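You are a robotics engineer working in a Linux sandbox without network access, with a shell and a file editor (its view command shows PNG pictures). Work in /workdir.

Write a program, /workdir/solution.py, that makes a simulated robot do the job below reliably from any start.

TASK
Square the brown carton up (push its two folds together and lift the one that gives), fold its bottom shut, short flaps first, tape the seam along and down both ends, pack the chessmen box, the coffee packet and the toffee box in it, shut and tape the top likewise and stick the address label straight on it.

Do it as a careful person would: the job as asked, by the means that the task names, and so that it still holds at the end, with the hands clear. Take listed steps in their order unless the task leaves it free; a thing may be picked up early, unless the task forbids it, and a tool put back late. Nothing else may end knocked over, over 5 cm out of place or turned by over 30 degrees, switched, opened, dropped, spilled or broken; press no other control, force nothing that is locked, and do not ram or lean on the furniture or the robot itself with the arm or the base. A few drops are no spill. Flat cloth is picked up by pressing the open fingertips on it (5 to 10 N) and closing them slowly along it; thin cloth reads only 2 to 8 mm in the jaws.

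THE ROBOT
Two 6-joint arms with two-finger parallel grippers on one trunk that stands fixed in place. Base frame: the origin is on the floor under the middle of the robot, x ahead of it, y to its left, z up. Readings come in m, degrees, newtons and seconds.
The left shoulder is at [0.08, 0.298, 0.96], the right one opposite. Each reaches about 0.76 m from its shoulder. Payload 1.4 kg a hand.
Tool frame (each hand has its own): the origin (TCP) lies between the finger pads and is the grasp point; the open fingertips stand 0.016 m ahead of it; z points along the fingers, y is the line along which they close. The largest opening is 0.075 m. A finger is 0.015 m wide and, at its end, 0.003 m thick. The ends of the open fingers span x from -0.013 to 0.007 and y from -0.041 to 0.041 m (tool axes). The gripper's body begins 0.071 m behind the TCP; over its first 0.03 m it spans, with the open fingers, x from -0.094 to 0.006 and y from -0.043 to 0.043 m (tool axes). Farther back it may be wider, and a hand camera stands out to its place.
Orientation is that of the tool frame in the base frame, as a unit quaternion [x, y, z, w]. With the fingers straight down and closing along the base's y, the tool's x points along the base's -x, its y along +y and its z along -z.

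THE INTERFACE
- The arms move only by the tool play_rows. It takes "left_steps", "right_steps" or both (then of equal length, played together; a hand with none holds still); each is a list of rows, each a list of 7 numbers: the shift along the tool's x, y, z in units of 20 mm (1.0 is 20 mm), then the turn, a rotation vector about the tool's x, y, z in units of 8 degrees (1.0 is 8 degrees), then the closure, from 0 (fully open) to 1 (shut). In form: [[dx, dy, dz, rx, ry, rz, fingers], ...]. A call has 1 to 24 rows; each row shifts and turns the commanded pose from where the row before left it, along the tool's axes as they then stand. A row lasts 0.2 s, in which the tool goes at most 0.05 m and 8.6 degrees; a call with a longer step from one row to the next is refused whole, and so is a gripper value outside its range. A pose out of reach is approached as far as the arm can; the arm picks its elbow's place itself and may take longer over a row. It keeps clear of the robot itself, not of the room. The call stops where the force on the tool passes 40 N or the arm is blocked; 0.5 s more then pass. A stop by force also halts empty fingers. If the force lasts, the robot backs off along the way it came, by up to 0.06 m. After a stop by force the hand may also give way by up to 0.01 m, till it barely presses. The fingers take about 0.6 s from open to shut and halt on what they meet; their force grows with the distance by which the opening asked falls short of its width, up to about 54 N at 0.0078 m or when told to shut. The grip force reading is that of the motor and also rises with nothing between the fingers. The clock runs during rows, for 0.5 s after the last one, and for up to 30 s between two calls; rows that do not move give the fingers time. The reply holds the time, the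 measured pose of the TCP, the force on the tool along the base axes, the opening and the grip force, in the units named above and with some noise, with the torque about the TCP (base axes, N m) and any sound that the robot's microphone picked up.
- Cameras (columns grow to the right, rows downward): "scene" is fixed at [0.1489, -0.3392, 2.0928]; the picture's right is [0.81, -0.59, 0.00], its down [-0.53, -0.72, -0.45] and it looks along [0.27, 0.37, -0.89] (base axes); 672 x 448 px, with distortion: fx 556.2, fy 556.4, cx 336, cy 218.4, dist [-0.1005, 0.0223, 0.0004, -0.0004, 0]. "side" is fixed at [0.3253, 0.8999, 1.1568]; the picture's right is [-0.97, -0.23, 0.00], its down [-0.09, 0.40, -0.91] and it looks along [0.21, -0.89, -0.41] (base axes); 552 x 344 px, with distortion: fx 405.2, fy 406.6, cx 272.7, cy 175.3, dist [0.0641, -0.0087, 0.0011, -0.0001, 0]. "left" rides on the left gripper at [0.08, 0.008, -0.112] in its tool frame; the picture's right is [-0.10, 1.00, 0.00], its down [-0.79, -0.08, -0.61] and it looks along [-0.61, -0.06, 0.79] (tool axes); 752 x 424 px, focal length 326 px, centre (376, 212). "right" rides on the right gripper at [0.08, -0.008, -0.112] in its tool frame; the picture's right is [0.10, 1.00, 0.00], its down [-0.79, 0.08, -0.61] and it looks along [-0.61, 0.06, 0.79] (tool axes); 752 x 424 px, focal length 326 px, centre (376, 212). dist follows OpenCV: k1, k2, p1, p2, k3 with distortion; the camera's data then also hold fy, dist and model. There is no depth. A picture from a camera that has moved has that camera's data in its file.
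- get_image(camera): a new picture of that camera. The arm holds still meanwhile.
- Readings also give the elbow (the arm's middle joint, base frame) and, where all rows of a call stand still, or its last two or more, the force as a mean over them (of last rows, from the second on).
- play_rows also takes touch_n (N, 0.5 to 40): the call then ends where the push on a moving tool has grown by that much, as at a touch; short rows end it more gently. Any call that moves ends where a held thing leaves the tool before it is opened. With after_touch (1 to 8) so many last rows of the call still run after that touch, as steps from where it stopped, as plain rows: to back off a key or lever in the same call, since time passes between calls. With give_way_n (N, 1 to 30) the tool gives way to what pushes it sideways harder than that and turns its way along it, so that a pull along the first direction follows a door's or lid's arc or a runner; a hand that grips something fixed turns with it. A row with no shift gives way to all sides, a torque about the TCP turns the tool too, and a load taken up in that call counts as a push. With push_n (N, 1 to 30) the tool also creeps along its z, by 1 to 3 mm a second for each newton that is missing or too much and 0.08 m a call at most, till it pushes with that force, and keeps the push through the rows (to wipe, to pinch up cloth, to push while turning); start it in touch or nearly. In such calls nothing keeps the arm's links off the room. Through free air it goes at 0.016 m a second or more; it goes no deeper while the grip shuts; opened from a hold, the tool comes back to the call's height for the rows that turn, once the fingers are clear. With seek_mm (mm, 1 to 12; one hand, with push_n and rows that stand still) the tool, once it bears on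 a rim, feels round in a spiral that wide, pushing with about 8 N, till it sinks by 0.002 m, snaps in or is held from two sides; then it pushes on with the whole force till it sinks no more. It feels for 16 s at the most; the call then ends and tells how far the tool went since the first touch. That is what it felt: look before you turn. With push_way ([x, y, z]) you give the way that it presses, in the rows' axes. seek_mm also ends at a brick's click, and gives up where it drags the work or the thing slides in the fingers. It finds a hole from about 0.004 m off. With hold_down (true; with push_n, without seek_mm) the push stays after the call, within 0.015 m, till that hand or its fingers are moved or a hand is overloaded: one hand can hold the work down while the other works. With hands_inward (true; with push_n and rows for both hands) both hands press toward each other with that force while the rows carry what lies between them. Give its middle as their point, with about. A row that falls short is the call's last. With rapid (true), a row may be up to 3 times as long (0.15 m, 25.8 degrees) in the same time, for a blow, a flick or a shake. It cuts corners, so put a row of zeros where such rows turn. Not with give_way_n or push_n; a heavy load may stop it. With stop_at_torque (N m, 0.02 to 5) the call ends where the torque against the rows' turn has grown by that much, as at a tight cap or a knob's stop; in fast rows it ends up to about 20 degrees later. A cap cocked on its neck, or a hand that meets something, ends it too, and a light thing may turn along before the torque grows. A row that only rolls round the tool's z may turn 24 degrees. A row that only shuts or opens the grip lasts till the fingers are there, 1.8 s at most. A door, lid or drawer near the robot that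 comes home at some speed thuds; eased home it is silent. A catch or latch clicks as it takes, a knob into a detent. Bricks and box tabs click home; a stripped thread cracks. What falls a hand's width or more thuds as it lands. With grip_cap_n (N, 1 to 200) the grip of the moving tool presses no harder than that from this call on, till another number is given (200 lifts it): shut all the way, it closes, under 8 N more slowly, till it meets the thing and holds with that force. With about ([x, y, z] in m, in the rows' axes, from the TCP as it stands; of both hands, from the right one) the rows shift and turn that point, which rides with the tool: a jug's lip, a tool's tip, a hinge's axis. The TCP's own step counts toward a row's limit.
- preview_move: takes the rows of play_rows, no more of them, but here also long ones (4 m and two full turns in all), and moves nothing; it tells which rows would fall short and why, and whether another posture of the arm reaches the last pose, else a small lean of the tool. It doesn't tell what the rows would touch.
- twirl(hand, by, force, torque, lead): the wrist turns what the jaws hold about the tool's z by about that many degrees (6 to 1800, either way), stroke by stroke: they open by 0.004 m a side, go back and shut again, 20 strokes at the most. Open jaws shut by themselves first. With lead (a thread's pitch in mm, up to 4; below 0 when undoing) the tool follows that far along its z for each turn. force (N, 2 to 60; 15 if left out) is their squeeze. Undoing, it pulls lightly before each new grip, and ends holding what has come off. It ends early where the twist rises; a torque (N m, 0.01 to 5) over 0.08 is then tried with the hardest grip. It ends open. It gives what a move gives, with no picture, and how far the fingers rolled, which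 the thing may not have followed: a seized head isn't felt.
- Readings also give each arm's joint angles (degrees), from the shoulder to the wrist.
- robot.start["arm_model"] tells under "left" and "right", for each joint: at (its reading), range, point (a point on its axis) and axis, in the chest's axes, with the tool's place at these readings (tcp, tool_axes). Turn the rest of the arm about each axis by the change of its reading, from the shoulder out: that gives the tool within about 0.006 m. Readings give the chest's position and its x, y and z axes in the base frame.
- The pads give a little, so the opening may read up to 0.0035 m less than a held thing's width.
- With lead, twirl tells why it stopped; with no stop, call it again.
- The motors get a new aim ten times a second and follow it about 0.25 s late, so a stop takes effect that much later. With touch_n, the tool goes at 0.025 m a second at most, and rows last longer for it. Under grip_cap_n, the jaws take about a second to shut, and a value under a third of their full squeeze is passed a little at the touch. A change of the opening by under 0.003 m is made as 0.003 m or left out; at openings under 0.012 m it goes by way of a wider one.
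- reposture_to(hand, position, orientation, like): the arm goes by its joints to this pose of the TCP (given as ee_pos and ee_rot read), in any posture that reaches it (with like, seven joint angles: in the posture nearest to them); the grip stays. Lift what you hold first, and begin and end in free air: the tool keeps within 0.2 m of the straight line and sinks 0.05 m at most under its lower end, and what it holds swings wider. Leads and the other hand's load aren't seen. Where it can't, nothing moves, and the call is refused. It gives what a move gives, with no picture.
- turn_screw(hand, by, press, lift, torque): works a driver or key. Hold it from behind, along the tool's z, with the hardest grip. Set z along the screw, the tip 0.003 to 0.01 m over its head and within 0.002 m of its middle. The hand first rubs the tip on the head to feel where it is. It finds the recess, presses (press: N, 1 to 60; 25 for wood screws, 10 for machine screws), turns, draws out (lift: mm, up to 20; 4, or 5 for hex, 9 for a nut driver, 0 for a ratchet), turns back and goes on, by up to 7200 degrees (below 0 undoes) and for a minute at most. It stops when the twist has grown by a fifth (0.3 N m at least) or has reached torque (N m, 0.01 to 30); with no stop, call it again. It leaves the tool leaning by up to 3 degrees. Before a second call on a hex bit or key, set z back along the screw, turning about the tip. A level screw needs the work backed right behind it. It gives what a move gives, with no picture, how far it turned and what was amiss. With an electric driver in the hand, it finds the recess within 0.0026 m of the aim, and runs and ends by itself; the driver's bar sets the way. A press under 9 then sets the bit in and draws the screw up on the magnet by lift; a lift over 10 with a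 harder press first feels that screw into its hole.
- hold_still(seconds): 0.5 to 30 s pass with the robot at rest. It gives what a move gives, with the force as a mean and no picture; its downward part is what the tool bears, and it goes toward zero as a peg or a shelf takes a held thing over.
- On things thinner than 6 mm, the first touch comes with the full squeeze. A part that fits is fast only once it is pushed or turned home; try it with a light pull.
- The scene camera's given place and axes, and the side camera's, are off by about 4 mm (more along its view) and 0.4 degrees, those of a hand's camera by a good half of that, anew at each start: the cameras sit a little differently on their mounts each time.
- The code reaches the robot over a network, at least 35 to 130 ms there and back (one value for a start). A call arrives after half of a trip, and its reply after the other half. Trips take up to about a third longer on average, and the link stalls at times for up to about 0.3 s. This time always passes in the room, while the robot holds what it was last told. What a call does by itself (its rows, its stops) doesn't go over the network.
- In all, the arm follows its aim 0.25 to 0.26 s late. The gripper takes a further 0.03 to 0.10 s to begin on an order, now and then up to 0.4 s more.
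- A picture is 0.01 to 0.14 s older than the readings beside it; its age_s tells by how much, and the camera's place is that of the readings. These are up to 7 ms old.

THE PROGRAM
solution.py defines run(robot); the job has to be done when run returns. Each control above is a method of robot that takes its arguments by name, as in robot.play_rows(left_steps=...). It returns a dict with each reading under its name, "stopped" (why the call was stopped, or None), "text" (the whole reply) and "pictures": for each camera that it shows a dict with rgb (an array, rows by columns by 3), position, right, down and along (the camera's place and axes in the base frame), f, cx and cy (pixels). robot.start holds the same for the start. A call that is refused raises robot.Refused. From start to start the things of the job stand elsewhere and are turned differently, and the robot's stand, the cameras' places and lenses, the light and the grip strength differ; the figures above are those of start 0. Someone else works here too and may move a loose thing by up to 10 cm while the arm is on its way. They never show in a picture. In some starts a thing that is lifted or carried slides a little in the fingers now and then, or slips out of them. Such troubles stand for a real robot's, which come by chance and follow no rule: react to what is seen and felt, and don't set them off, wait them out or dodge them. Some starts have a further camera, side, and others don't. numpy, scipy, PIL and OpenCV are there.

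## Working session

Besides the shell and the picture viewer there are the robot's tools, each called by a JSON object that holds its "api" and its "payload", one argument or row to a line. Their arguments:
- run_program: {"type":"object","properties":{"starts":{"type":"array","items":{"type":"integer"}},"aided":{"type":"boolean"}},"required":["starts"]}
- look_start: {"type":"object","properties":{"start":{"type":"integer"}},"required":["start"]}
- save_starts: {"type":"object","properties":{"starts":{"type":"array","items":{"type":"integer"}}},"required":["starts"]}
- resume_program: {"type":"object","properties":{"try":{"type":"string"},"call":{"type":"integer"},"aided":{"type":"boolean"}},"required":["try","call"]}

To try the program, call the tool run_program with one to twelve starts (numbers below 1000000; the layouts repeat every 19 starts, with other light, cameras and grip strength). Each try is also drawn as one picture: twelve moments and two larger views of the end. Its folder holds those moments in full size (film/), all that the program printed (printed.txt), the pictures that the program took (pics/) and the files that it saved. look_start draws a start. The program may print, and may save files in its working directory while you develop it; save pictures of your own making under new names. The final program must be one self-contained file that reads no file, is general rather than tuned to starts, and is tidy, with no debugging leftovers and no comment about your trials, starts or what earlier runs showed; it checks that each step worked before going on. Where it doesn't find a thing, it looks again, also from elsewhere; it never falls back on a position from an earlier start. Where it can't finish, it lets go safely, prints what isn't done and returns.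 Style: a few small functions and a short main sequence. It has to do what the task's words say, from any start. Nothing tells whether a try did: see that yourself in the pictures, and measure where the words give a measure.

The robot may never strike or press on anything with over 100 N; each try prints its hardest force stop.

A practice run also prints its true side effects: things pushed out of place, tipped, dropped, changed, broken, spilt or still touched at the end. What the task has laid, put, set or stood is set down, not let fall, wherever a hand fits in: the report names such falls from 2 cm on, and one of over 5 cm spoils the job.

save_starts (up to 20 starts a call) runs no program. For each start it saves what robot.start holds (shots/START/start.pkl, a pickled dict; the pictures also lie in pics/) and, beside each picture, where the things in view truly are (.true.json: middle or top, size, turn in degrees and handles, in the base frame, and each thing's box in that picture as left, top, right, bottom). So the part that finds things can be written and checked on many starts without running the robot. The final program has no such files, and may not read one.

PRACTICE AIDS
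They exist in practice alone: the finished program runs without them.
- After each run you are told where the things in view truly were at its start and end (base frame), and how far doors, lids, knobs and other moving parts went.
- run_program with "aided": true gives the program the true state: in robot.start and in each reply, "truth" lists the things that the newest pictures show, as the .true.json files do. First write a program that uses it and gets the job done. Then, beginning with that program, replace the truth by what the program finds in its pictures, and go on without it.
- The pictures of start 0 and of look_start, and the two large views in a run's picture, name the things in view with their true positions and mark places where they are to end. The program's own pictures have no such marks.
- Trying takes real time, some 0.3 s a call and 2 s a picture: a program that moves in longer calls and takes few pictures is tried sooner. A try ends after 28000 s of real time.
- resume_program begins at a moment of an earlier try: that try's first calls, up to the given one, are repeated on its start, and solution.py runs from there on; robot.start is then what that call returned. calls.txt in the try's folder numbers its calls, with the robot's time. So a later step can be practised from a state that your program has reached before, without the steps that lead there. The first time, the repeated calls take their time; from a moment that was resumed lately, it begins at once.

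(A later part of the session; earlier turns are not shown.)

View /workdir/v/a.png

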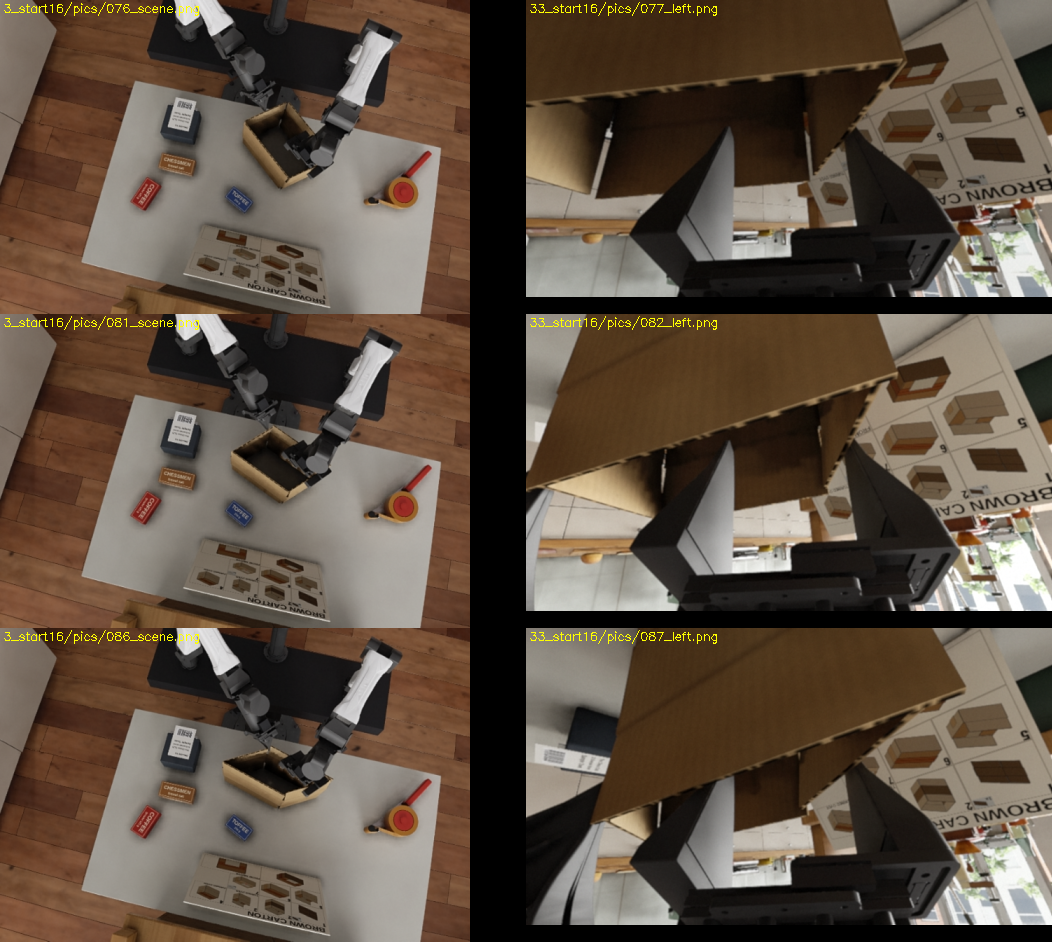

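```bash
cd /workdir; ls; wc -l src/*.py exp/*.py
```

```text
__pycache__
exp
pics
runs
shots
solution.py
src
start0
tools
v
  226 src/10_motion.py
  130 src/15_room.py
  134 src/20_vision.py
   44 src/22_carton.py
   16 src/25_gun.py
   31 src/40_handle.py
  117 src/90_debug.py
    1 src/91_model.py
   21 exp/close.py
   23 exp/e1.py
   37 exp/e2.py
   12 exp/e3.py
   36 exp/e4.py
   18 exp/e5.py
   13 exp/e6.py
   16 exp/e7.py
   28 exp/e8.py
   12 exp/e9.py
   26 exp/gun.py
   32 exp/sq.py
   15 exp/st.py
  988 total
```

```bash
cd /workdir; cat src/10_motion.py src/15_room.py
```

```text
import re
from itertools import product

import cv2
import numpy as np
from scipy.spatial.distance import cdist
from scipy.spatial.transform import Rotation as Rot

HANDS = ("left", "right")
X, Y, Z = np.eye(3)


def unit(v):
    v = np.asarray(v, float)
    return v / np.linalg.norm(v)


def pose(p=(0, 0, 0), R=np.eye(3)):
    T = np.eye(4)
    T[:3, :3], T[:3, 3] = R, p
    return T


def turn(axis, degrees):
    return Rot.from_rotvec(unit(axis) * np.radians(degrees)).as_matrix()


def aim(z, x):
    """The tool's axes with the fingers along z and the camera's side toward x."""
    z = unit(z)
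    y = unit(np.cross(z, x))
    return np.column_stack([np.cross(y, z), y, z])


def at(T, p):
    return np.asarray(p, float) @ T[:3, :3].T + T[:3, 3]


inv = np.linalg.inv
DOWN = aim(-Z, -X)


def apart(A, B):
    """The distance and the angle (degrees) between two poses."""
    return np.linalg.norm(A[:3, 3] - B[:3, 3]), np.degrees(Rot.from_matrix(A[:3, :3].T @ B[:3, :3]).magnitude())


def blend(A, B, s):
    w = Rot.from_matrix(A[:3, :3].T @ B[:3, :3]).as_rotvec()
    return pose(A[:3, 3] + s * (B[:3, 3] - A[:3, 3]), A[:3, :3] @ Rot.from_rotvec(s * w).as_matrix())


class Arm:
    """Closed-form kinematics of one arm. Joint angles are in degrees, as the robot reads them."""

    STIFFNESS = np.radians([230, 230, 230, 12, 12, 12])

    def __init__(self, model, chest):
        base, shoulder, _, elbow, wrist, bend, roll = np.array(model["point"]) + chest
        q, tool = np.radians(model["at"]), pose(model["tcp"] + np.array(chest), np.array(model["tool_axes"]).T)
        self.range = np.delete(model["range"], 2, axis=0)
        self.base, self.side = np.r_[base[:2], shoulder[2]], np.sign(model["axis"][0][2])
        self.inset, self.upper, self.fore = (np.linalg.norm(d) for d in (shoulder - self.base, elbow - shoulder, wrist - elbow))
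        self.crook = q[1] + q[3] - np.arccos((wrist - elbow)[2] / self.fore)
        link = unit(np.cross(model["axis"][4], model["axis"][5]))
        link *= (bend - wrist) @ link
        self.link, self.centre = np.linalg.norm(link), at(inv(tool), wrist + link)
        self.offset = np.zeros(6)

    def chain(self, q):
        """The tool's pose, and a point on each joint's axis with that axis."""
        a = np.radians(q)
        out = np.array([np.cos(a[0]), self.side * np.sin(a[0]), 0])
        across = np.array([-out[1], out[0], 0])
        upper, fore, link, bend = (np.sin(t) * out + np.cos(t) * Z for t in (a[1], a[1] + a[2] - self.crook, a[1:4].sum(), a[1:4].sum() + np.pi / 2))
        shoulder, elbow, wrist, centre = self.base + np.cumsum([self.inset * out, self.upper * upper, self.fore * fore, self.link * link], axis=0)
        z = np.sin(a[4]) * link + self.side * np.cos(a[4]) * across
        y = np.sin(a[4]) * across - self.side * np.cos(a[4]) * link
        c, s = np.cos(a[5]), self.side * np.sin(a[5])
        R = np.column_stack([c * bend + s * y, c * y - s * bend, z])
        return pose(centre - R @ self.centre, R), np.array([self.base, shoulder, elbow, wrist, centre, centre]), np.array([self.side * Z, across, across, across, self.side * bend, self.side * z])

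    def solve(self, T):
        """Joint angles for a tool pose, and how many degrees they keep from their limits (below 0: out of reach)."""
        reach = at(T, self.centre) - self.base
        yaw = np.arctan2(reach[1], reach[0])
        out, across = np.array([[np.cos(yaw), np.sin(yaw), 0], [-np.sin(yaw), np.cos(yaw), 0]])
        z = T[:3, 2]
        pitch = np.pi - np.arctan2(z @ out, -z[2])
        bend = np.cos(pitch) * out - np.sin(pitch) * Z
        r, h = reach @ out - self.inset - self.link * np.sin(pitch), reach[2] - self.link * np.cos(pitch)
        cosine = (r * r + h * h - self.upper ** 2 - self.fore ** 2) / (2 * self.upper * self.fore)
        elbow = np.arccos(np.clip(cosine, -1, 1))
        shoulder = np.arctan2(r, h) - np.arctan2(self.fore * np.sin(elbow), self.upper + self.fore * np.cos(elbow))
        roll = self.side * np.arctan2(-T[:3, 1] @ bend, T[:3, 0] @ bend)
        q = np.degrees([self.side * yaw, shoulder, elbow + self.crook, pitch - shoulder - elbow - self.crook, np.arccos(np.clip(self.side * z @ across, -1, 1)), roll])
        read = q - self.offset
        return q, min((read - self.range[:, 0]).min(), (self.range[:, 1] - read).min(), (0.985 - cosine) * 150)

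    def jacobian(self, q):
        T, points, axes = self.chain(q)
        return np.vstack([np.cross(axes, T[:3, 3] - points).T, axes.T])

    def order(self, T, wrench):
        """The pose to command so that the soft arm is truly at T while it exerts this force and torque."""
        q = self.solve(T)[0]
        q = q - self.offset + wrench @ self.jacobian(q) / self.STIFFNESS
        return self.chain(np.clip(q, self.range[:, 0] + [1, 1, 18, 1, 1, 1], self.range[:, 1] - 1))[0]


class Step:
    """A pose of the tool with the force that a point of the tool exerts there."""

    def __init__(self, T, force=(0, 0, 0), point=(0, 0, 0.016)):
        self.T, self.wrench = T, np.r_[force, np.cross(T[:3, :3] @ point, force)]

    def toward(self, other, s):
        step = Step(blend(self.T, other.T, s))
        step.wrench = self.wrench + s * (other.wrench - self.wrench)
        return step


class Body:
    """Moves both hands through true poses and keeps the latest readings."""

    def __init__(self, robot, model=None):
        self.robot, self.now = robot, robot.start
        self.arm = {h: Arm((model or self.now["arm_model"])[h], self.now["chest position"]) for h in HANDS}
        self.told = {h: self.read(h) for h in HANDS}
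        self.goal = {h: Step(self.told[h]) for h in HANDS}
        self.closure = {h: 0.0 for h in HANDS}
        self.load = {h: (0, np.zeros(3)) for h in HANDS}

    def read(self, hand):
        return pose(self.now[hand + "_ee_pos"], Rot.from_quat(self.now[hand + "_ee_rot"]).as_matrix())

    def joints(self, hand):
        return self.arm[hand].solve(self.read(hand))[0] + self.arm[hand].offset

    def tool(self, hand):
        return self.arm[hand].chain(self.joints(hand))[0]

    def force(self, hand):
        return np.array(self.now[hand + "_ft_force"])

    def opening(self, hand):
        return self.now[hand + "_opening"]

    def picture(self, camera):
        reply = self.robot.get_image(camera=camera)
        self.truth = reply.get("truth")
        return reply["pictures"][camera]

    def play(self, tracks, **options):
        """Play the steps, one a row where they are short enough. Returns why the robot stopped early, if it did."""
        lines = [{h: self.told[h] for h in tracks}]
        for steps in zip(*tracks.values()):
            last = lines[-1]
            orders = {h: self.arm[h].order(s.T, s.wrench + Step(s.T, self.load[h][0] * Z, self.load[h][1]).wrench) for h, s in zip(tracks, steps)}
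            n = 1 + int(max(max(np.array(apart(last[h], orders[h])) / (0.048, 8.4)) for h in tracks))
            lines += [{h: blend(last[h], orders[h], (k + 1) / n) for h in tracks} for k in range(n)]
        for first in range(0, len(lines) - 1, 24):
            part, rows = lines[first:first + 25], {}
            for h in tracks:
                shifts = [inv(a[h]) @ b[h] for a, b in zip(part, part[1:])]
                rows[h + "_steps"] = [np.r_[D[:3, 3] / 0.02, Rot.from_matrix(D[:3, :3]).as_rotvec(degrees=True) / 8, self.closure[h]].tolist() for D in shifts]
            self.now = self.robot.play_rows(**rows, **options)
            why = self.now["stopped"] or next((f"{k}: {v}" for k, v in self.now.items() if "out of reach" in k), None)
            for h, track in tracks.items():
                self.told[h], self.goal[h] = (self.read(h), Step(self.tool(h))) if why else (part[-1][h], track[-1])
            if why:
                print("   STOP", why[:130])
                return why
        return None

    def move(self, speed=0.15, spin=35, rest=0, **ways):
        """Each named hand goes straight through its poses or steps; the hands keep time with each other."""
        options = {k: ways.pop(k) for k in list(ways) if k not in HANDS}
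        ways = {h: [self.goal[h]] + [s if isinstance(s, Step) else Step(s) for s in (w if isinstance(w, list) else [w])] for h, w in ways.items()}
        tracks = {h: [] for h in ways}
        for i in range(1, max(map(len, ways.values()))):
            legs = {h: (w[min(i - 1, len(w) - 1)], w[min(i, len(w) - 1)]) for h, w in ways.items()}
            seconds = max(max(np.array(apart(a.T, b.T)) / (speed, spin)) + np.linalg.norm(a.wrench[:3] - b.wrench[:3]) / 20 for a, b in legs.values())
            n = max(1, int(np.ceil(seconds / 0.2 - 1e-6)))
            for h, (a, b) in legs.items():
                tracks[h] += [a.toward(b, (k + 1) / n) for k in range(n)]
        return self.play({h: t + t[-1:] * rest for h, t in tracks.items()}, **options)

    def swing(self, hand, way, speed=0.2, spin=38, rest=0):
        """Go through these joint angles on straight lines of the joints."""
        arm, track = self.arm[hand], []
        for q0, q1 in zip(way, way[1:]):
            poses = [arm.chain(q)[0] for q in np.linspace(q0, q1, 11)]
            n = int(np.ceil(50 * max(max(d / speed, a / spin) for d, a in map(apart, poses, poses[1:])))) or 1
            track += [Step(arm.chain(q)[0]) for q in np.linspace(q0, q1, n + 1)[1:]]
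        return self.play({hand: track + track[-1:] * rest})

    def settle(self, hand):
        """In free air: make the commanded pose a known one again."""
        T = self.read(hand)
        self.now = self.robot.reposture_to(hand=hand, position=T[:3, 3].tolist(), orientation=Rot.from_matrix(T[:3, :3]).as_quat().tolist(), like=self.now[hand + "_joint angles"])
        self.told[hand], self.goal[hand] = T, Step(self.tool(hand))

    def grip(self, hand, closure, rows=1, **options):
        self.closure[hand] = closure
        return self.play({hand: [self.goal[hand]] * rows}, **options)


TIP = 0.016


def tip(p, R, point=(0, 0, TIP)):
    """The tool pose that puts this point of the tool at p."""
    return pose(np.asarray(p) - R @ point, R)


def up(T, height):
    return pose(height * Z) @ T


def back(T, distance):
    return T @ pose(-distance * Z)


def spun(axis, degrees):
    return pose(R=turn(axis, degrees))


def hand_balls():
    """Balls (x, y, z, radius, finger's side) that fill the gripper, in its tool frame."""
    balls = [(x, y, -0.084, 0.015, 0) for x in np.linspace(-0.082, -0.006, 5) for y in np.linspace(-0.031, 0.031, 4)]
    balls += [(-0.044, 0, z, 0.03, 0) for z in (-0.115, -0.14, -0.166)]
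    balls += [(x, 0, -0.122, 0.007, 0) for x in (0, 0.02, 0.04, 0.06)] + [(0.088, 0, -0.122, 0.024, 0)]
    for depth in (0.002, 0.012, 0.024, 0.036, 0.048, 0.06, 0.074):
        r, back = 0.0015 + 0.12 * depth, -0.001 - 0.7 * depth - 5.5 * depth ** 2
        balls += [(x, side * r, TIP - depth, r, side) for side in (-1, 1) for x in np.linspace(0.007 - r, back, 2 + int(depth / 0.015))]
    return np.array(balls)


HAND = hand_balls()


CUBE = np.array([[i, j, k] for i in (0, 1) for j in (0, 1) for k in (0, 1)])
EDGES = np.array([(a, a | bit) for a in range(8) for bit in (1, 2, 4) if not a & bit])


def block(x, y, z):
    """The corners of a box with these spans."""
    return np.where(CUBE, [x[1], y[1], z[1]], [x[0], y[0], z[0]]).astype(float)


TRUNK = np.array([block((-0.12, 0.16), (-0.47, 0.47), (0.79, 0.877)), block((-0.08, 0), (-0.04, 0.04), (0.87, 2))]
                 + [block((0.02, 0.12), (y - 0.045, y + 0.045), (0.87, 1)) for y in (-0.3, 0.3)])


def balls(arm, q, gap):
    """Centres and radii of balls that fill the hand, wrist and forearm."""
    T, points, axes = arm.chain(q)
    elbow, wrist, centre = points[2:5]
    behind = -arm.side * axes[4]
    links = [centre + 0.07 * behind, (centre + wrist) / 2 + 0.055 * behind, *np.linspace(wrist, elbow, 7)]
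    return np.vstack([at(T, HAND[:, :3] + np.outer(HAND[:, 4], gap / 2 * Y)), links]), np.r_[HAND[:, 3], [0.037] * len(links)]


def distances(points, boxes):
    """How far each point lies outside each box."""
    sides = boxes[:, [4, 2, 1]] - boxes[:, :1]
    size = np.linalg.norm(sides, axis=2)
    axes = sides / size[..., None]
    d = np.abs((points @ axes.reshape(-1, 3).T).reshape(len(points), -1, 3) - np.einsum("bij,bj->bi", axes, boxes.mean(1))) - size / 2
    return np.linalg.norm(np.maximum(d, 0), axis=2) + np.minimum(d.max(2), 0)


class Thing:
    def __init__(self, T, parts):
        self.pose, self.parts = T, np.reshape(parts, (-1, 8, 3))

    def boxes(self):
        return at(self.pose, self.parts)


class Room:
    """What stands around the robot, as boxes, and ways that keep clear of it."""

    def __init__(self, body):
        self.body, self.things, self.held = body, {}, {h: np.zeros((0, 4)) for h in HANDS}

    def shape(self, hand, q, gap=None):
        arm = self.body.arm[hand]
        centres, radii = balls(arm, q, self.body.opening(hand) if gap is None else gap)
        return np.vstack([centres, at(arm.chain(q)[0], self.held[hand][:, :3])]), np.r_[radii, self.held[hand][:, 3]]

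    def gauge(self, hand, skip=(), gap=None):
        """A function that tells the room left around this arm at given joint angles."""
        boxes = np.concatenate([thing.boxes() for name, thing in self.things.items() if name not in skip])
        other = HANDS[hand == "left"]
        theirs, sizes = self.shape(other, self.body.joints(other))

        def clearance(q):
            centres, radii = self.shape(hand, q, gap)
            if "fingers" in skip:
                radii[:len(HAND)][HAND[:, 2] > -0.04] = -1
            upper = np.linspace(*self.body.arm[hand].chain(q)[1][1:3], 7)
            own = min((distances(centres, TRUNK).min(1) - radii).min(), (cdist(centres[:28], upper).min(1) - radii[:28]).min() - 0.042)
            near = min((distances(centres, boxes).min(1) - radii).min(), 4 * own)
            return near if other in skip else min(near, (cdist(centres, theirs) - radii[:, None] - sizes).min())
        return clearance

    def choose(self, options, skip=(), gap=None):
        """Of options (hand, poses, handicap, anything), the one that the arm takes most easily."""
        gauges = {h: self.gauge(h, skip, gap) for h in HANDS}
        rated = []
        for option in options:
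            solved = [self.body.arm[option[0]].solve(T) for T in option[1]]
            rated.append((min(1, min(margin for _, margin in solved) / 15), option[2], [q for q, _ in solved], option))
        best = (-np.inf, None, None)
        for ease, handicap, qs, option in sorted(rated, key=lambda r: r[1] - r[0]):
            for q in qs:
                if ease - handicap > best[0]:
                    ease = min(ease, gauges[option[0]](q) / 0.015)
            best = max(best, (ease - handicap, ease, option), key=lambda b: b[0])
        print("   chose", np.round(best[:2], 2), best[2][0], best[2][3:])
        return best[2]

    def travel(self, hand, T, keep=0.025, skip=(), **pace):
        """Take the hand to a pose through free air."""
        arm, rng = self.body.arm[hand], np.random.default_rng(0)
        clearance = self.gauge(hand, skip, max(self.body.opening(hand), 0.075 * (1 - self.body.closure[hand])))
        start = self.body.goal[hand].T
        ends = np.array([arm.solve(start)[0], arm.solve(T)[0]])
        tight = np.array([clearance(q) for q in ends]) - 0.003

        def lack(way):
            qs = np.vstack([np.linspace(a, b, 2 + int(np.abs(a - b) @ LEVERS / 0.02)) for a, b in zip(way, way[1:])])
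            worst = 0
            for q in rng.permutation(qs):
                worst = max(worst, min(keep, *(tight + 0.12 * np.abs(ends - q) @ LEVERS)) - clearance(q))
                if worst > best[0]:
                    break
            return worst

        best = (np.inf, None)
        for n in range(150):
            spread = n / 100 * (n > 4)
            rise = [pose(0.04 * min(n, 4) * Z * rng.uniform(1 - spread, 1) + rng.normal(0, 0.08 * spread, 3)) @ E @ nudge(rng.normal(0, spread, 6) * [0, 0, 0.04, 20, 20, 20]) for E in (start, T)]
            vias = [q for q, margin in map(arm.solve, rise) if margin > 3 and n]
            way = [ends[0], *vias, ends[1]]
            best = min(best, (lack(way), way), key=lambda b: b[0])
            if best[0] <= 0:
                break
        if best[0] > 0.002:
            print(f"   travel {hand} lacks {best[0]:.3f}")
        return self.body.swing(hand, best[1], **pace)


LEVERS = np.radians([0.4, 0.4, 0.35, 0.22, 0.18, 0.1])
```

```bash
cd /workdir; cat src/22_carton.py src/25_gun.py src/40_handle.py src/90_debug.py src/91_model.py; cat exp/close.py exp/gun.py
```

```text
LONG, WIDE, CARD, FLAP = 0.22, 0.15, 0.0035, 0.075
RIM = (0.0507, 0.047)


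class Carton:
    """x runs along the seam and z along the tube. Sides 0 to 3 face -y, +x, +y and -x; folds are in degrees, inward."""

    def __init__(self, T, angle=90, under=(0, 0, 0, 0), over=(0, 0, 0, 0)):
        self.pose, self.angle, self.under, self.over = T, angle, np.array(under, float), np.array(over, float)

    def wall(self, side):
        """The frame at the middle of a wall's inner face, with y inward."""
        middle = (-WIDE / 2 * turn(Z, self.angle) @ X, LONG / 2 * X)[side % 2]
        return self.pose @ spun(Z, side // 2 * 180) @ pose(middle, turn(Z, side % 2 * self.angle))

    def flap(self, side, fold=None, under=False):
        """The frame at the middle of a flap's crease, with y inward and z along the flap."""
        fold = (self.under if under else self.over)[side] if fold is None else fold
        return self.wall(side) @ spun(Y, 180 * under) @ pose(RIM[side % 2] * Z, turn(X, -fold))

    def boxes(self):
        boxes = []
        for side in range(4):
            half, rim = (LONG, WIDE)[side % 2] / 2, RIM[side % 2]
            boxes.append(at(self.wall(side), block((-half, half), (-CARD, 0), (-rim, rim))))
            boxes += [at(self.flap(side, under=under), block((0.003 - half, half - 0.003), (-CARD, 0), (0, FLAP))) for under in (True, False)]
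        return np.array(boxes)

    def moved(self, T):
        return Carton(T, self.angle, self.under, self.over)

    def renamed(self, R):
        """The same carton, described in that one of its frames which is nearest to these axes."""
        order = [2, 1, 0, 3]
        flipped = Carton(self.pose @ spun(X, 180), 180 - self.angle, self.over[order], self.under[order])
        turned = [Carton(c.pose @ spun(Z, 180), c.angle, np.roll(c.under, 2), np.roll(c.over, 2)) for c in (self, flipped)]
        return max([self, flipped] + turned, key=lambda c: np.sum(c.pose[:3, :3] * R))


def on_flap(along, out, skew, facing):
    """The tool's pose in a flap's frame, with the jaws on its two faces."""
    return tip((along, -CARD / 2, out), turn(Y, skew) @ aim(-Z, facing * X))


ROLLER, ROLL, RADIUS = np.array([0.231, -0.033, 0]), np.array([0.128, 0.026, 0]), 0.012
GUN = np.array([block((-0.06, 0.066), (-0.01, 0.01), (-0.017, 0.017)), ROLLER + block((-0.03, 0.012), (-0.012, 0.026), (-0.029, 0.026))]
               + [ROLL + block((-0.051, 0.051), (-0.021, 0.021), (-0.029, 0.026)) @ turn(Z, a) for a in (0, 45, 90, 135)])


def gun_at(roller, way, slope):
    """The gun's pose with its roller here, drawn along this way with its handle raised by so many degrees."""
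    nose = -turn(np.cross(way, Z), slope) @ way
    return tip(roller, aim(np.cross(Z, way), nose), ROLLER)


def gun_grip(lean, facing=1):
    """The tool's pose in the gun's frame, with its camera toward the nose or (facing -1) away from it."""
    return tip((0.055 if facing > 0 else 0.005 + 0.001 * lean, 0, -0.019), turn(Y, -lean) @ aim(-Z, facing * X))


HULL = np.array([p for p in product((-0.1, 0, 0.1), (-0.065, 0, 0.065), (-0.112, -0.04, 0.04, 0.112))])


def carry_carton(b, room, hand, start, end, goal):
    """Grip a flap, lift the carton and set it down at the goal."""
    carton = room.things.pop("carton")
    b.grip(hand, 1, 4, grip_cap_n=40)
    room.held[hand] = np.c_[at(inv(start) @ carton.pose, HULL), [0.014] * len(HULL)]
    b.move(**{hand: up(start, 0.03)}, speed=0.08)
    room.travel(hand, up(end, 0.03), keep=0.02, speed=0.12, spin=25)
    b.move(**{hand: end}, speed=0.04)
    b.grip(hand, 0.7, 2)
    room.held[hand], room.things["carton"] = np.zeros((0, 4)), carton.moved(goal)


def stand(b, room, goal):
    """Take the lying tube by a flap at its +z end and stand it with that end up."""
    carton, options = room.things["carton"], []
    for hand, half, along, skew, facing in product(HANDS, (0, 180), (-0.04, 0, 0.04), range(-45, 46, 15), (1, -1)):
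        T, grip = goal @ spun(Z, half), on_flap(along, 0.04, skew, facing)
        start, end = carton.flap(2, -6) @ grip, carton.moved(T).flap(2, 0) @ grip
        options.append((hand, [back(start, 0.06), start, up(start, 0.03), up(end, 0.03), end, back(end, 0.07)], abs(skew) / 200 + 3 * abs(along), half, along, skew, facing))
    hand, poses, _, half, *_ = room.choose(options, ("fingers",) + HANDS, 0.02)
    b.closure[hand] = 0.5
    room.travel(hand, poses[0])
    b.move(**{hand: poses[1]}, speed=0.06)
    carry_carton(b, room, hand, poses[1], poses[4], goal @ spun(Z, half))
    b.move(**{hand: poses[5]}, speed=0.08)
    room.things["carton"] = room.things["carton"].renamed(goal[:3, :3])


np.set_printoptions(precision=4, suppress=True, linewidth=200)


def show(b, tag="", hands=HANDS):
    for h in hands:
        T, G = b.tool(h), b.goal[h].T
        print(f"{tag} #{getattr(b.robot,'n','')} {h[0]} tip={at(T,(0,0,TIP))} lag={np.round((at(T,(0,0,TIP))-at(G,(0,0,TIP)))*1000,1)} a={apart(T,G)[1]:.1f} F={b.force(h)} o={b.now[h+'_opening']} m={b.arm[h].solve(T)[1]:.0f}")


def begin(robot, first=0):
    robot = Logged(robot, first)
    b = robot.body = Body(robot, MODEL)
    b.arm["left"].offset = np.array([-1.55, 0.03, 0.53, -0.66, -3.37, -1.76])
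    b.arm["right"].offset = np.array([-1.76, 0.96, 0.08, 0.68, -3.25, -1.65])
    b.goal = {h: Step(b.tool(h)) for h in HANDS}
    return b


def tell(b, only=""):
    for t in b.truth or []:
        if only in t["name"]:
            print("   T", {k: v for k, v in t.items() if k not in ("box", "moves", "shut_open")})


def lookat(target, way, dist, up=-X):
    """Tool pose whose camera looks along way at target."""
    C = pose([0.08, 0, -0.112], aim([-0.61, 0, 0.79], X))
    return pose(np.array(target) - dist * unit(way), aim(way, up)) @ inv(C)


def state(b, tag="", cams=("scene",)):
    T = {}
    for c in cams:
        b.picture(c)
        T.update({t["name"]: t for t in b.truth or []})
    if not cams:
        T.update({t["name"]: t for t in b.now.get("truth") or []})
    short = lambda n: "".join(w[0] for w in n.split()[2:])
    c = T.get("brown carton", {})
    print(f"{tag} t={b.now['time']:.0f} C={c.get('centre')} y={c.get('yaw')} t={c.get('tilt')}", " ".join(f"{short(n)}={t['now']:.0f}" for n, t in sorted(T.items(), key=lambda a: short(a[0])[::-1]) if "now" in t))
    return T


import pickle


class Logged:
    """Counts and records the calls."""

    def __init__(self, robot, first=0):
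        self.robot, self.start, self.Refused, self.n, self.log, self.body = robot, robot.start, robot.Refused, first, [], None

    def __getattr__(self, name):
        def call(**k):
            r = getattr(self.robot, name)(**k)
            self.n += 1
            self.log.append(dict(n=self.n, name=name, told={h: self.body.told[h].copy() for h in HANDS} if self.body else None, args={a: v for a, v in k.items() if "steps" not in a}, **{a: v for a, v in r.items() if a not in ("pictures", "text")}))
            return r
        return call

    def save(self):
        pickle.dump(self.log, open("log.pkl", "wb"))
        print(" " * 3000)


def true_carton(T, last=None):
    """pose (z toward the true bottom), angle, folds of (true top, true bottom)."""
    sides = ("front", "right", "back", "left")
    angle = next((T[f"brown carton {s} wall"]["now"] for s in ("left", "right") if f"brown carton {s} wall" in T), 90)
    folds = [[T.get(f"brown carton {s} {e} flap", {}).get("now", last[2][k][i] if last else 0) for i, s in enumerate(sides)] for k, e in enumerate(("top", "bottom"))]
    M = Carton(np.eye(4), angle, *folds).boxes().mean(1)
    names = [n for s in sides for n in ("brown carton" if s == "front" else f"brown carton {s} wall", f"brown carton {s} top flap", f"brown carton {s} bottom flap")]
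    A, B = np.array([(m, T[n]["centre"]) for m, n in zip(M, names) if n in T]).transpose(1, 0, 2)
    R = Rot.align_vectors(B - B.mean(0), A - A.mean(0))[0].as_matrix()
    return pose(B.mean(0) - R @ A.mean(0), R), angle, folds


def room16(b):
    room = Room(b)
    box = lambda c, s, yaw: Thing(pose(c, turn(Z, yaw)), block(*[(-d / 2, d / 2) for d in s]))
    room.things = dict(table=Thing(np.eye(4), block((0.25, 1), (-0.6, 0.8), (0.5, 0.74))), leaflet=Thing(pose((0.7, 0.13, 0.74), turn(Y, 28)), block((0, 0.1), (-0.21, 0.21), (0, 0.3))), feeder=box((0.369, -0.255, 0.7775), (0.12, 0.142, 0.075), -90),
                       chess=box((0.528, -0.234, 0.761), (0.125, 0.055, 0.042), 90), coffee=box((0.655, -0.317, 0.76), (0.105, 0.056, 0.04), -19),
                       toffee=box((0.601, 0.009, 0.757), (0.09, 0.05, 0.034), 64), gun=box((0.504, 0.439, 0.769), (0.307, 0.125, 0.058), 10))
    return room


def cstate(b, room=None, tag="", cams=()):
    T = {t["name"]: t for t in b.now.get("truth") or []}
    for c in cams:
        b.picture(c)
        T.update({t["name"]: t for t in b.truth or []})
    b.last = P, a, f = true_carton(T, getattr(b, "last", None))
    c = Carton(P, a, *f)
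    if abs(P[2, 2]) > 0.7:
        c = c.renamed(turn(Z, 50))
    P = c.pose
    print(f"{tag} #{b.robot.n} c={P[:3,3].round(3)} yaw={np.degrees(np.arctan2(P[1,0],P[0,0])):.0f} z={P[:3,2].round(2)} a={c.angle:.0f} un={np.round(c.under)} ov={np.round(c.over)}")
    if room:
        room.things["carton"] = c
    return c


def run(robot):
    import traceback
    b = begin(robot, globals().get("FIRST", 0))
    if "left_opening" in robot.start:
        b.closure = {h: 1 if b.opening(h) < 0.003 or b.now[h + "_gripper_force"] > 8 else 1 - b.opening(h) / 0.075 for h in HANDS}
    try:
        test(b, room16(b))
    except Exception:
        print("".join(l[:150] + "\n" for l in traceback.format_exc().split("\n") if "~~" not in l and "^^" not in l))
    b.robot.save()


S = dict(left=1, right=-1)
MODEL = {'left': {'at': [30.09, 14.13, 0.0, 94.18, 71.6, 89.76, 29.91], 'range': [[-148.0, 173.0], [-88.0, 118.0], [0.0, 0.0], [2.0, 175.0], [-88.0, 88.0], [2.0, 178.0], [-118.0, 118.0]], 'point': [[0.06, 0.3, -0.0409], [0.0773, 0.29, 0.0], [0.0773, 0.29, 0.0], [0.133, 0.2576, 0.256], [0.3506, 0.1316, 0.236], [0.3849, 0.1117, 0.1621], [0.3507, 0.1314, 0.1267]], 'axis': [[0.0, 0.0, -1.0], [0.5014, 0.8652, 0.0], [0.0, 0.0, 0.0], [0.5014, 0.8652, 0.0], [0.5014, 0.8652, 0.0], [0.8652, -0.5014, 0.0017], [0.0006, 0.0045, 1.0]], 'slides': [False, False, False, False, False, False, False], 'tcp': [0.3066, 0.1309, -0.0042], 'tool_axes': [[-1.0, 0.0033, 0.0006], [0.0033, 1.0, -0.0045], [-0.0006, -0.0045, -1.0]]}, 'right': {'at': [-31.58, 4.96, 0.0, 95.7, 79.1, 90.52, -31.45], 'range': [[-148.0, 173.0], [-88.0, 118.0], [0.0, 0.0], [2.0, 175.0], [-88.0, 88.0], [2.0, 178.0], [-118.0, 118.0]], 'point': [[0.06, -0.3, -0.0409], [0.0771, -0.3105, 0.0], [0.0771, -0.3105, 0.0], [0.0965, -0.3224, 0.263],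 [0.3111, -0.4543, 0.2767], [0.345, -0.4752, 0.2028], [0.3113, -0.4548, 0.1674]], 'axis': [[0.0, 0.0, 1.0], [0.5237, 0.8519, 0.0], [0.0, 0.0, 0.0], [0.5237, 0.8519, 0.0], [0.5237, 0.8519, 0.0], [-0.8519, 0.5237, -0.0042], [-0.0012, -0.01, -1.0]], 'slides': [False, False, False, False, False, False, False], 'tcp': [0.2671, -0.456, 0.0364], 'tool_axes': [[-1.0, 0.0024, 0.0012], [0.0024, 0.9999, -0.01], [-0.0012, -0.01, -1.0]]}}
def close16(b,room):
    c=cstate(b,room); W=c.pose; R=W[:3,:3]
    RL=R@aim(turn(X,-30)@-Z,Y); RR=R@aim(turn(Y,-55)@-Z,-X)
    print(RL[:,1],R[:,0])
    fl=np.array([0,0.0375*np.sign(RL[:,1]@R[:,0]),TIP])
    L=lambda a: tip(at(c.flap(1,a),(0,-CARD-0.001,0.06)),RL,fl); Rt=lambda a: tip(at(c.flap(3,a),(0,-CARD-0.003,np.interp(a,(30,90),(0.055,0.04)))),RR)
    b.closure.update(left=0,right=1)
    room.travel('left',up(L(-12),0.04)); room.travel('right',Rt(-20))
    A=(-12,0,15,30,45,60,75,90)
    hold=tip(at(W,(0,0,0.047-0.01)),RL)
    b.move(left=[L(a) for a in A]+[up(hold,0.01),hold],right=[Rt(a) for a in A]+[Rt(98),Rt(98)],speed=0.06); cstate(b,room,'short',('side',)); show(b)
    g=on_flap(-0.082,0.048,-62,-1)
    b.closure['right']=0.55; b.move(right=back(Rt(98),0.05))
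    room.travel('right',back(c.flap(0,0)@g,0.05),keep=0.015); b.move(right=c.flap(0,0)@g,speed=0.05); b.grip('right',1,4,grip_cap_n=200); cstate(b,room,'gripped')
    for A in ((10,20),(30,42)): b.move(right=[c.flap(0,a)@g for a in A],spin=20); cstate(b,room,A); show(b,'',['right'])
    state(b,'',('side','scene'))
    b.grip('left',0.5); b.move(left=back(hold,0.11),speed=0.08); cstate(b,room,'left out')
    RL=R@aim(turn(X,-52)@-Z,Y); L=lambda a,F=0: Step(tip(at(c.flap(2,a),(0.0,-CARD-0.003,0.055)),RL),-F*Z)
    b.closure['left']=0.3; room.travel('left',L(-20).T,keep=0.015)
    for A in ((0,15,30),(45,60,75,90)): b.move(left=[L(a) for a in A],speed=0.06); cstate(b,room,A)
    b.move(left=L(90,10)); cstate(b,room,'press',('side','scene')); show(b)
def gtrue(b):
    for c in ('side','scene'):
        b.picture(c)
        for t in b.truth or []:
            if 'gun' in t['name']: print('   gun',{k:v for k,v in t.items() if k not in('box','name','size')}); return
def park16(b,room):
    G=pose((0.415,0.406,0.769),turn(Z,10)); K=pose((0.33,0.62,0.769),turn(Z,-35))
    A=gun_grip(35,-1); B=gun_grip(20)
    print([round(b.arm['left'].solve(T)[1]) for T in (G@A,K@A,K@B,up(K@B,0.06))])
    b.closure['left']=0.3; room.travel('left',up(G@A,0.07)); b.move(left=G@A,speed=0.08); b.grip('left',1,5,grip_cap_n=200); show(b,'grip',['left'])
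    b.load['left']=(3,at(inv(A),(0.1,0.01,0)))
    b.move(left=[up(G@A,0.04),up(K@A,0.04)],rest=3); show(b,'carry',['left']); gtrue(b)
    b.move(left=K@A,speed=0.05); b.load['left']=(0,Z); b.grip('left',0.3,3); b.move(left=up(K@A,0.08))
    room.things['gun']=Thing(K,GUN); gtrue(b)
    return K
def take16(b,room,K):
    B=gun_grip(20)
    b.closure['left']=0.3; room.travel('left',up(K@B,0.07)); b.move(left=K@B,speed=0.08); b.grip('left',1,5,grip_cap_n=200); show(b,'grip',['left'])
    b.load['left']=(3,at(inv(B),(0.1,0.01,0)))
    b.move(left=up(K@B,0.06),rest=3); show(b,'lift',['left'])
    del room.things['gun']; room.held['left']=np.c_[at(inv(B),[ROLL,ROLLER,(0.19,0,0),(-0.045,0,0)]),[0.058,0.03,0.035,0.022]]
    return B
def have16(b,room):
    B=gun_grip(20); b.load['left']=(3,at(inv(B),(0.1,0.01,0)))
    del room.things['gun']; room.held['left']=np.c_[at(inv(B),[ROLL,ROLLER,(0.19,0,0),(-0.045,0,0)]),[0.058,0.03,0.035,0.022]]
    return B
```

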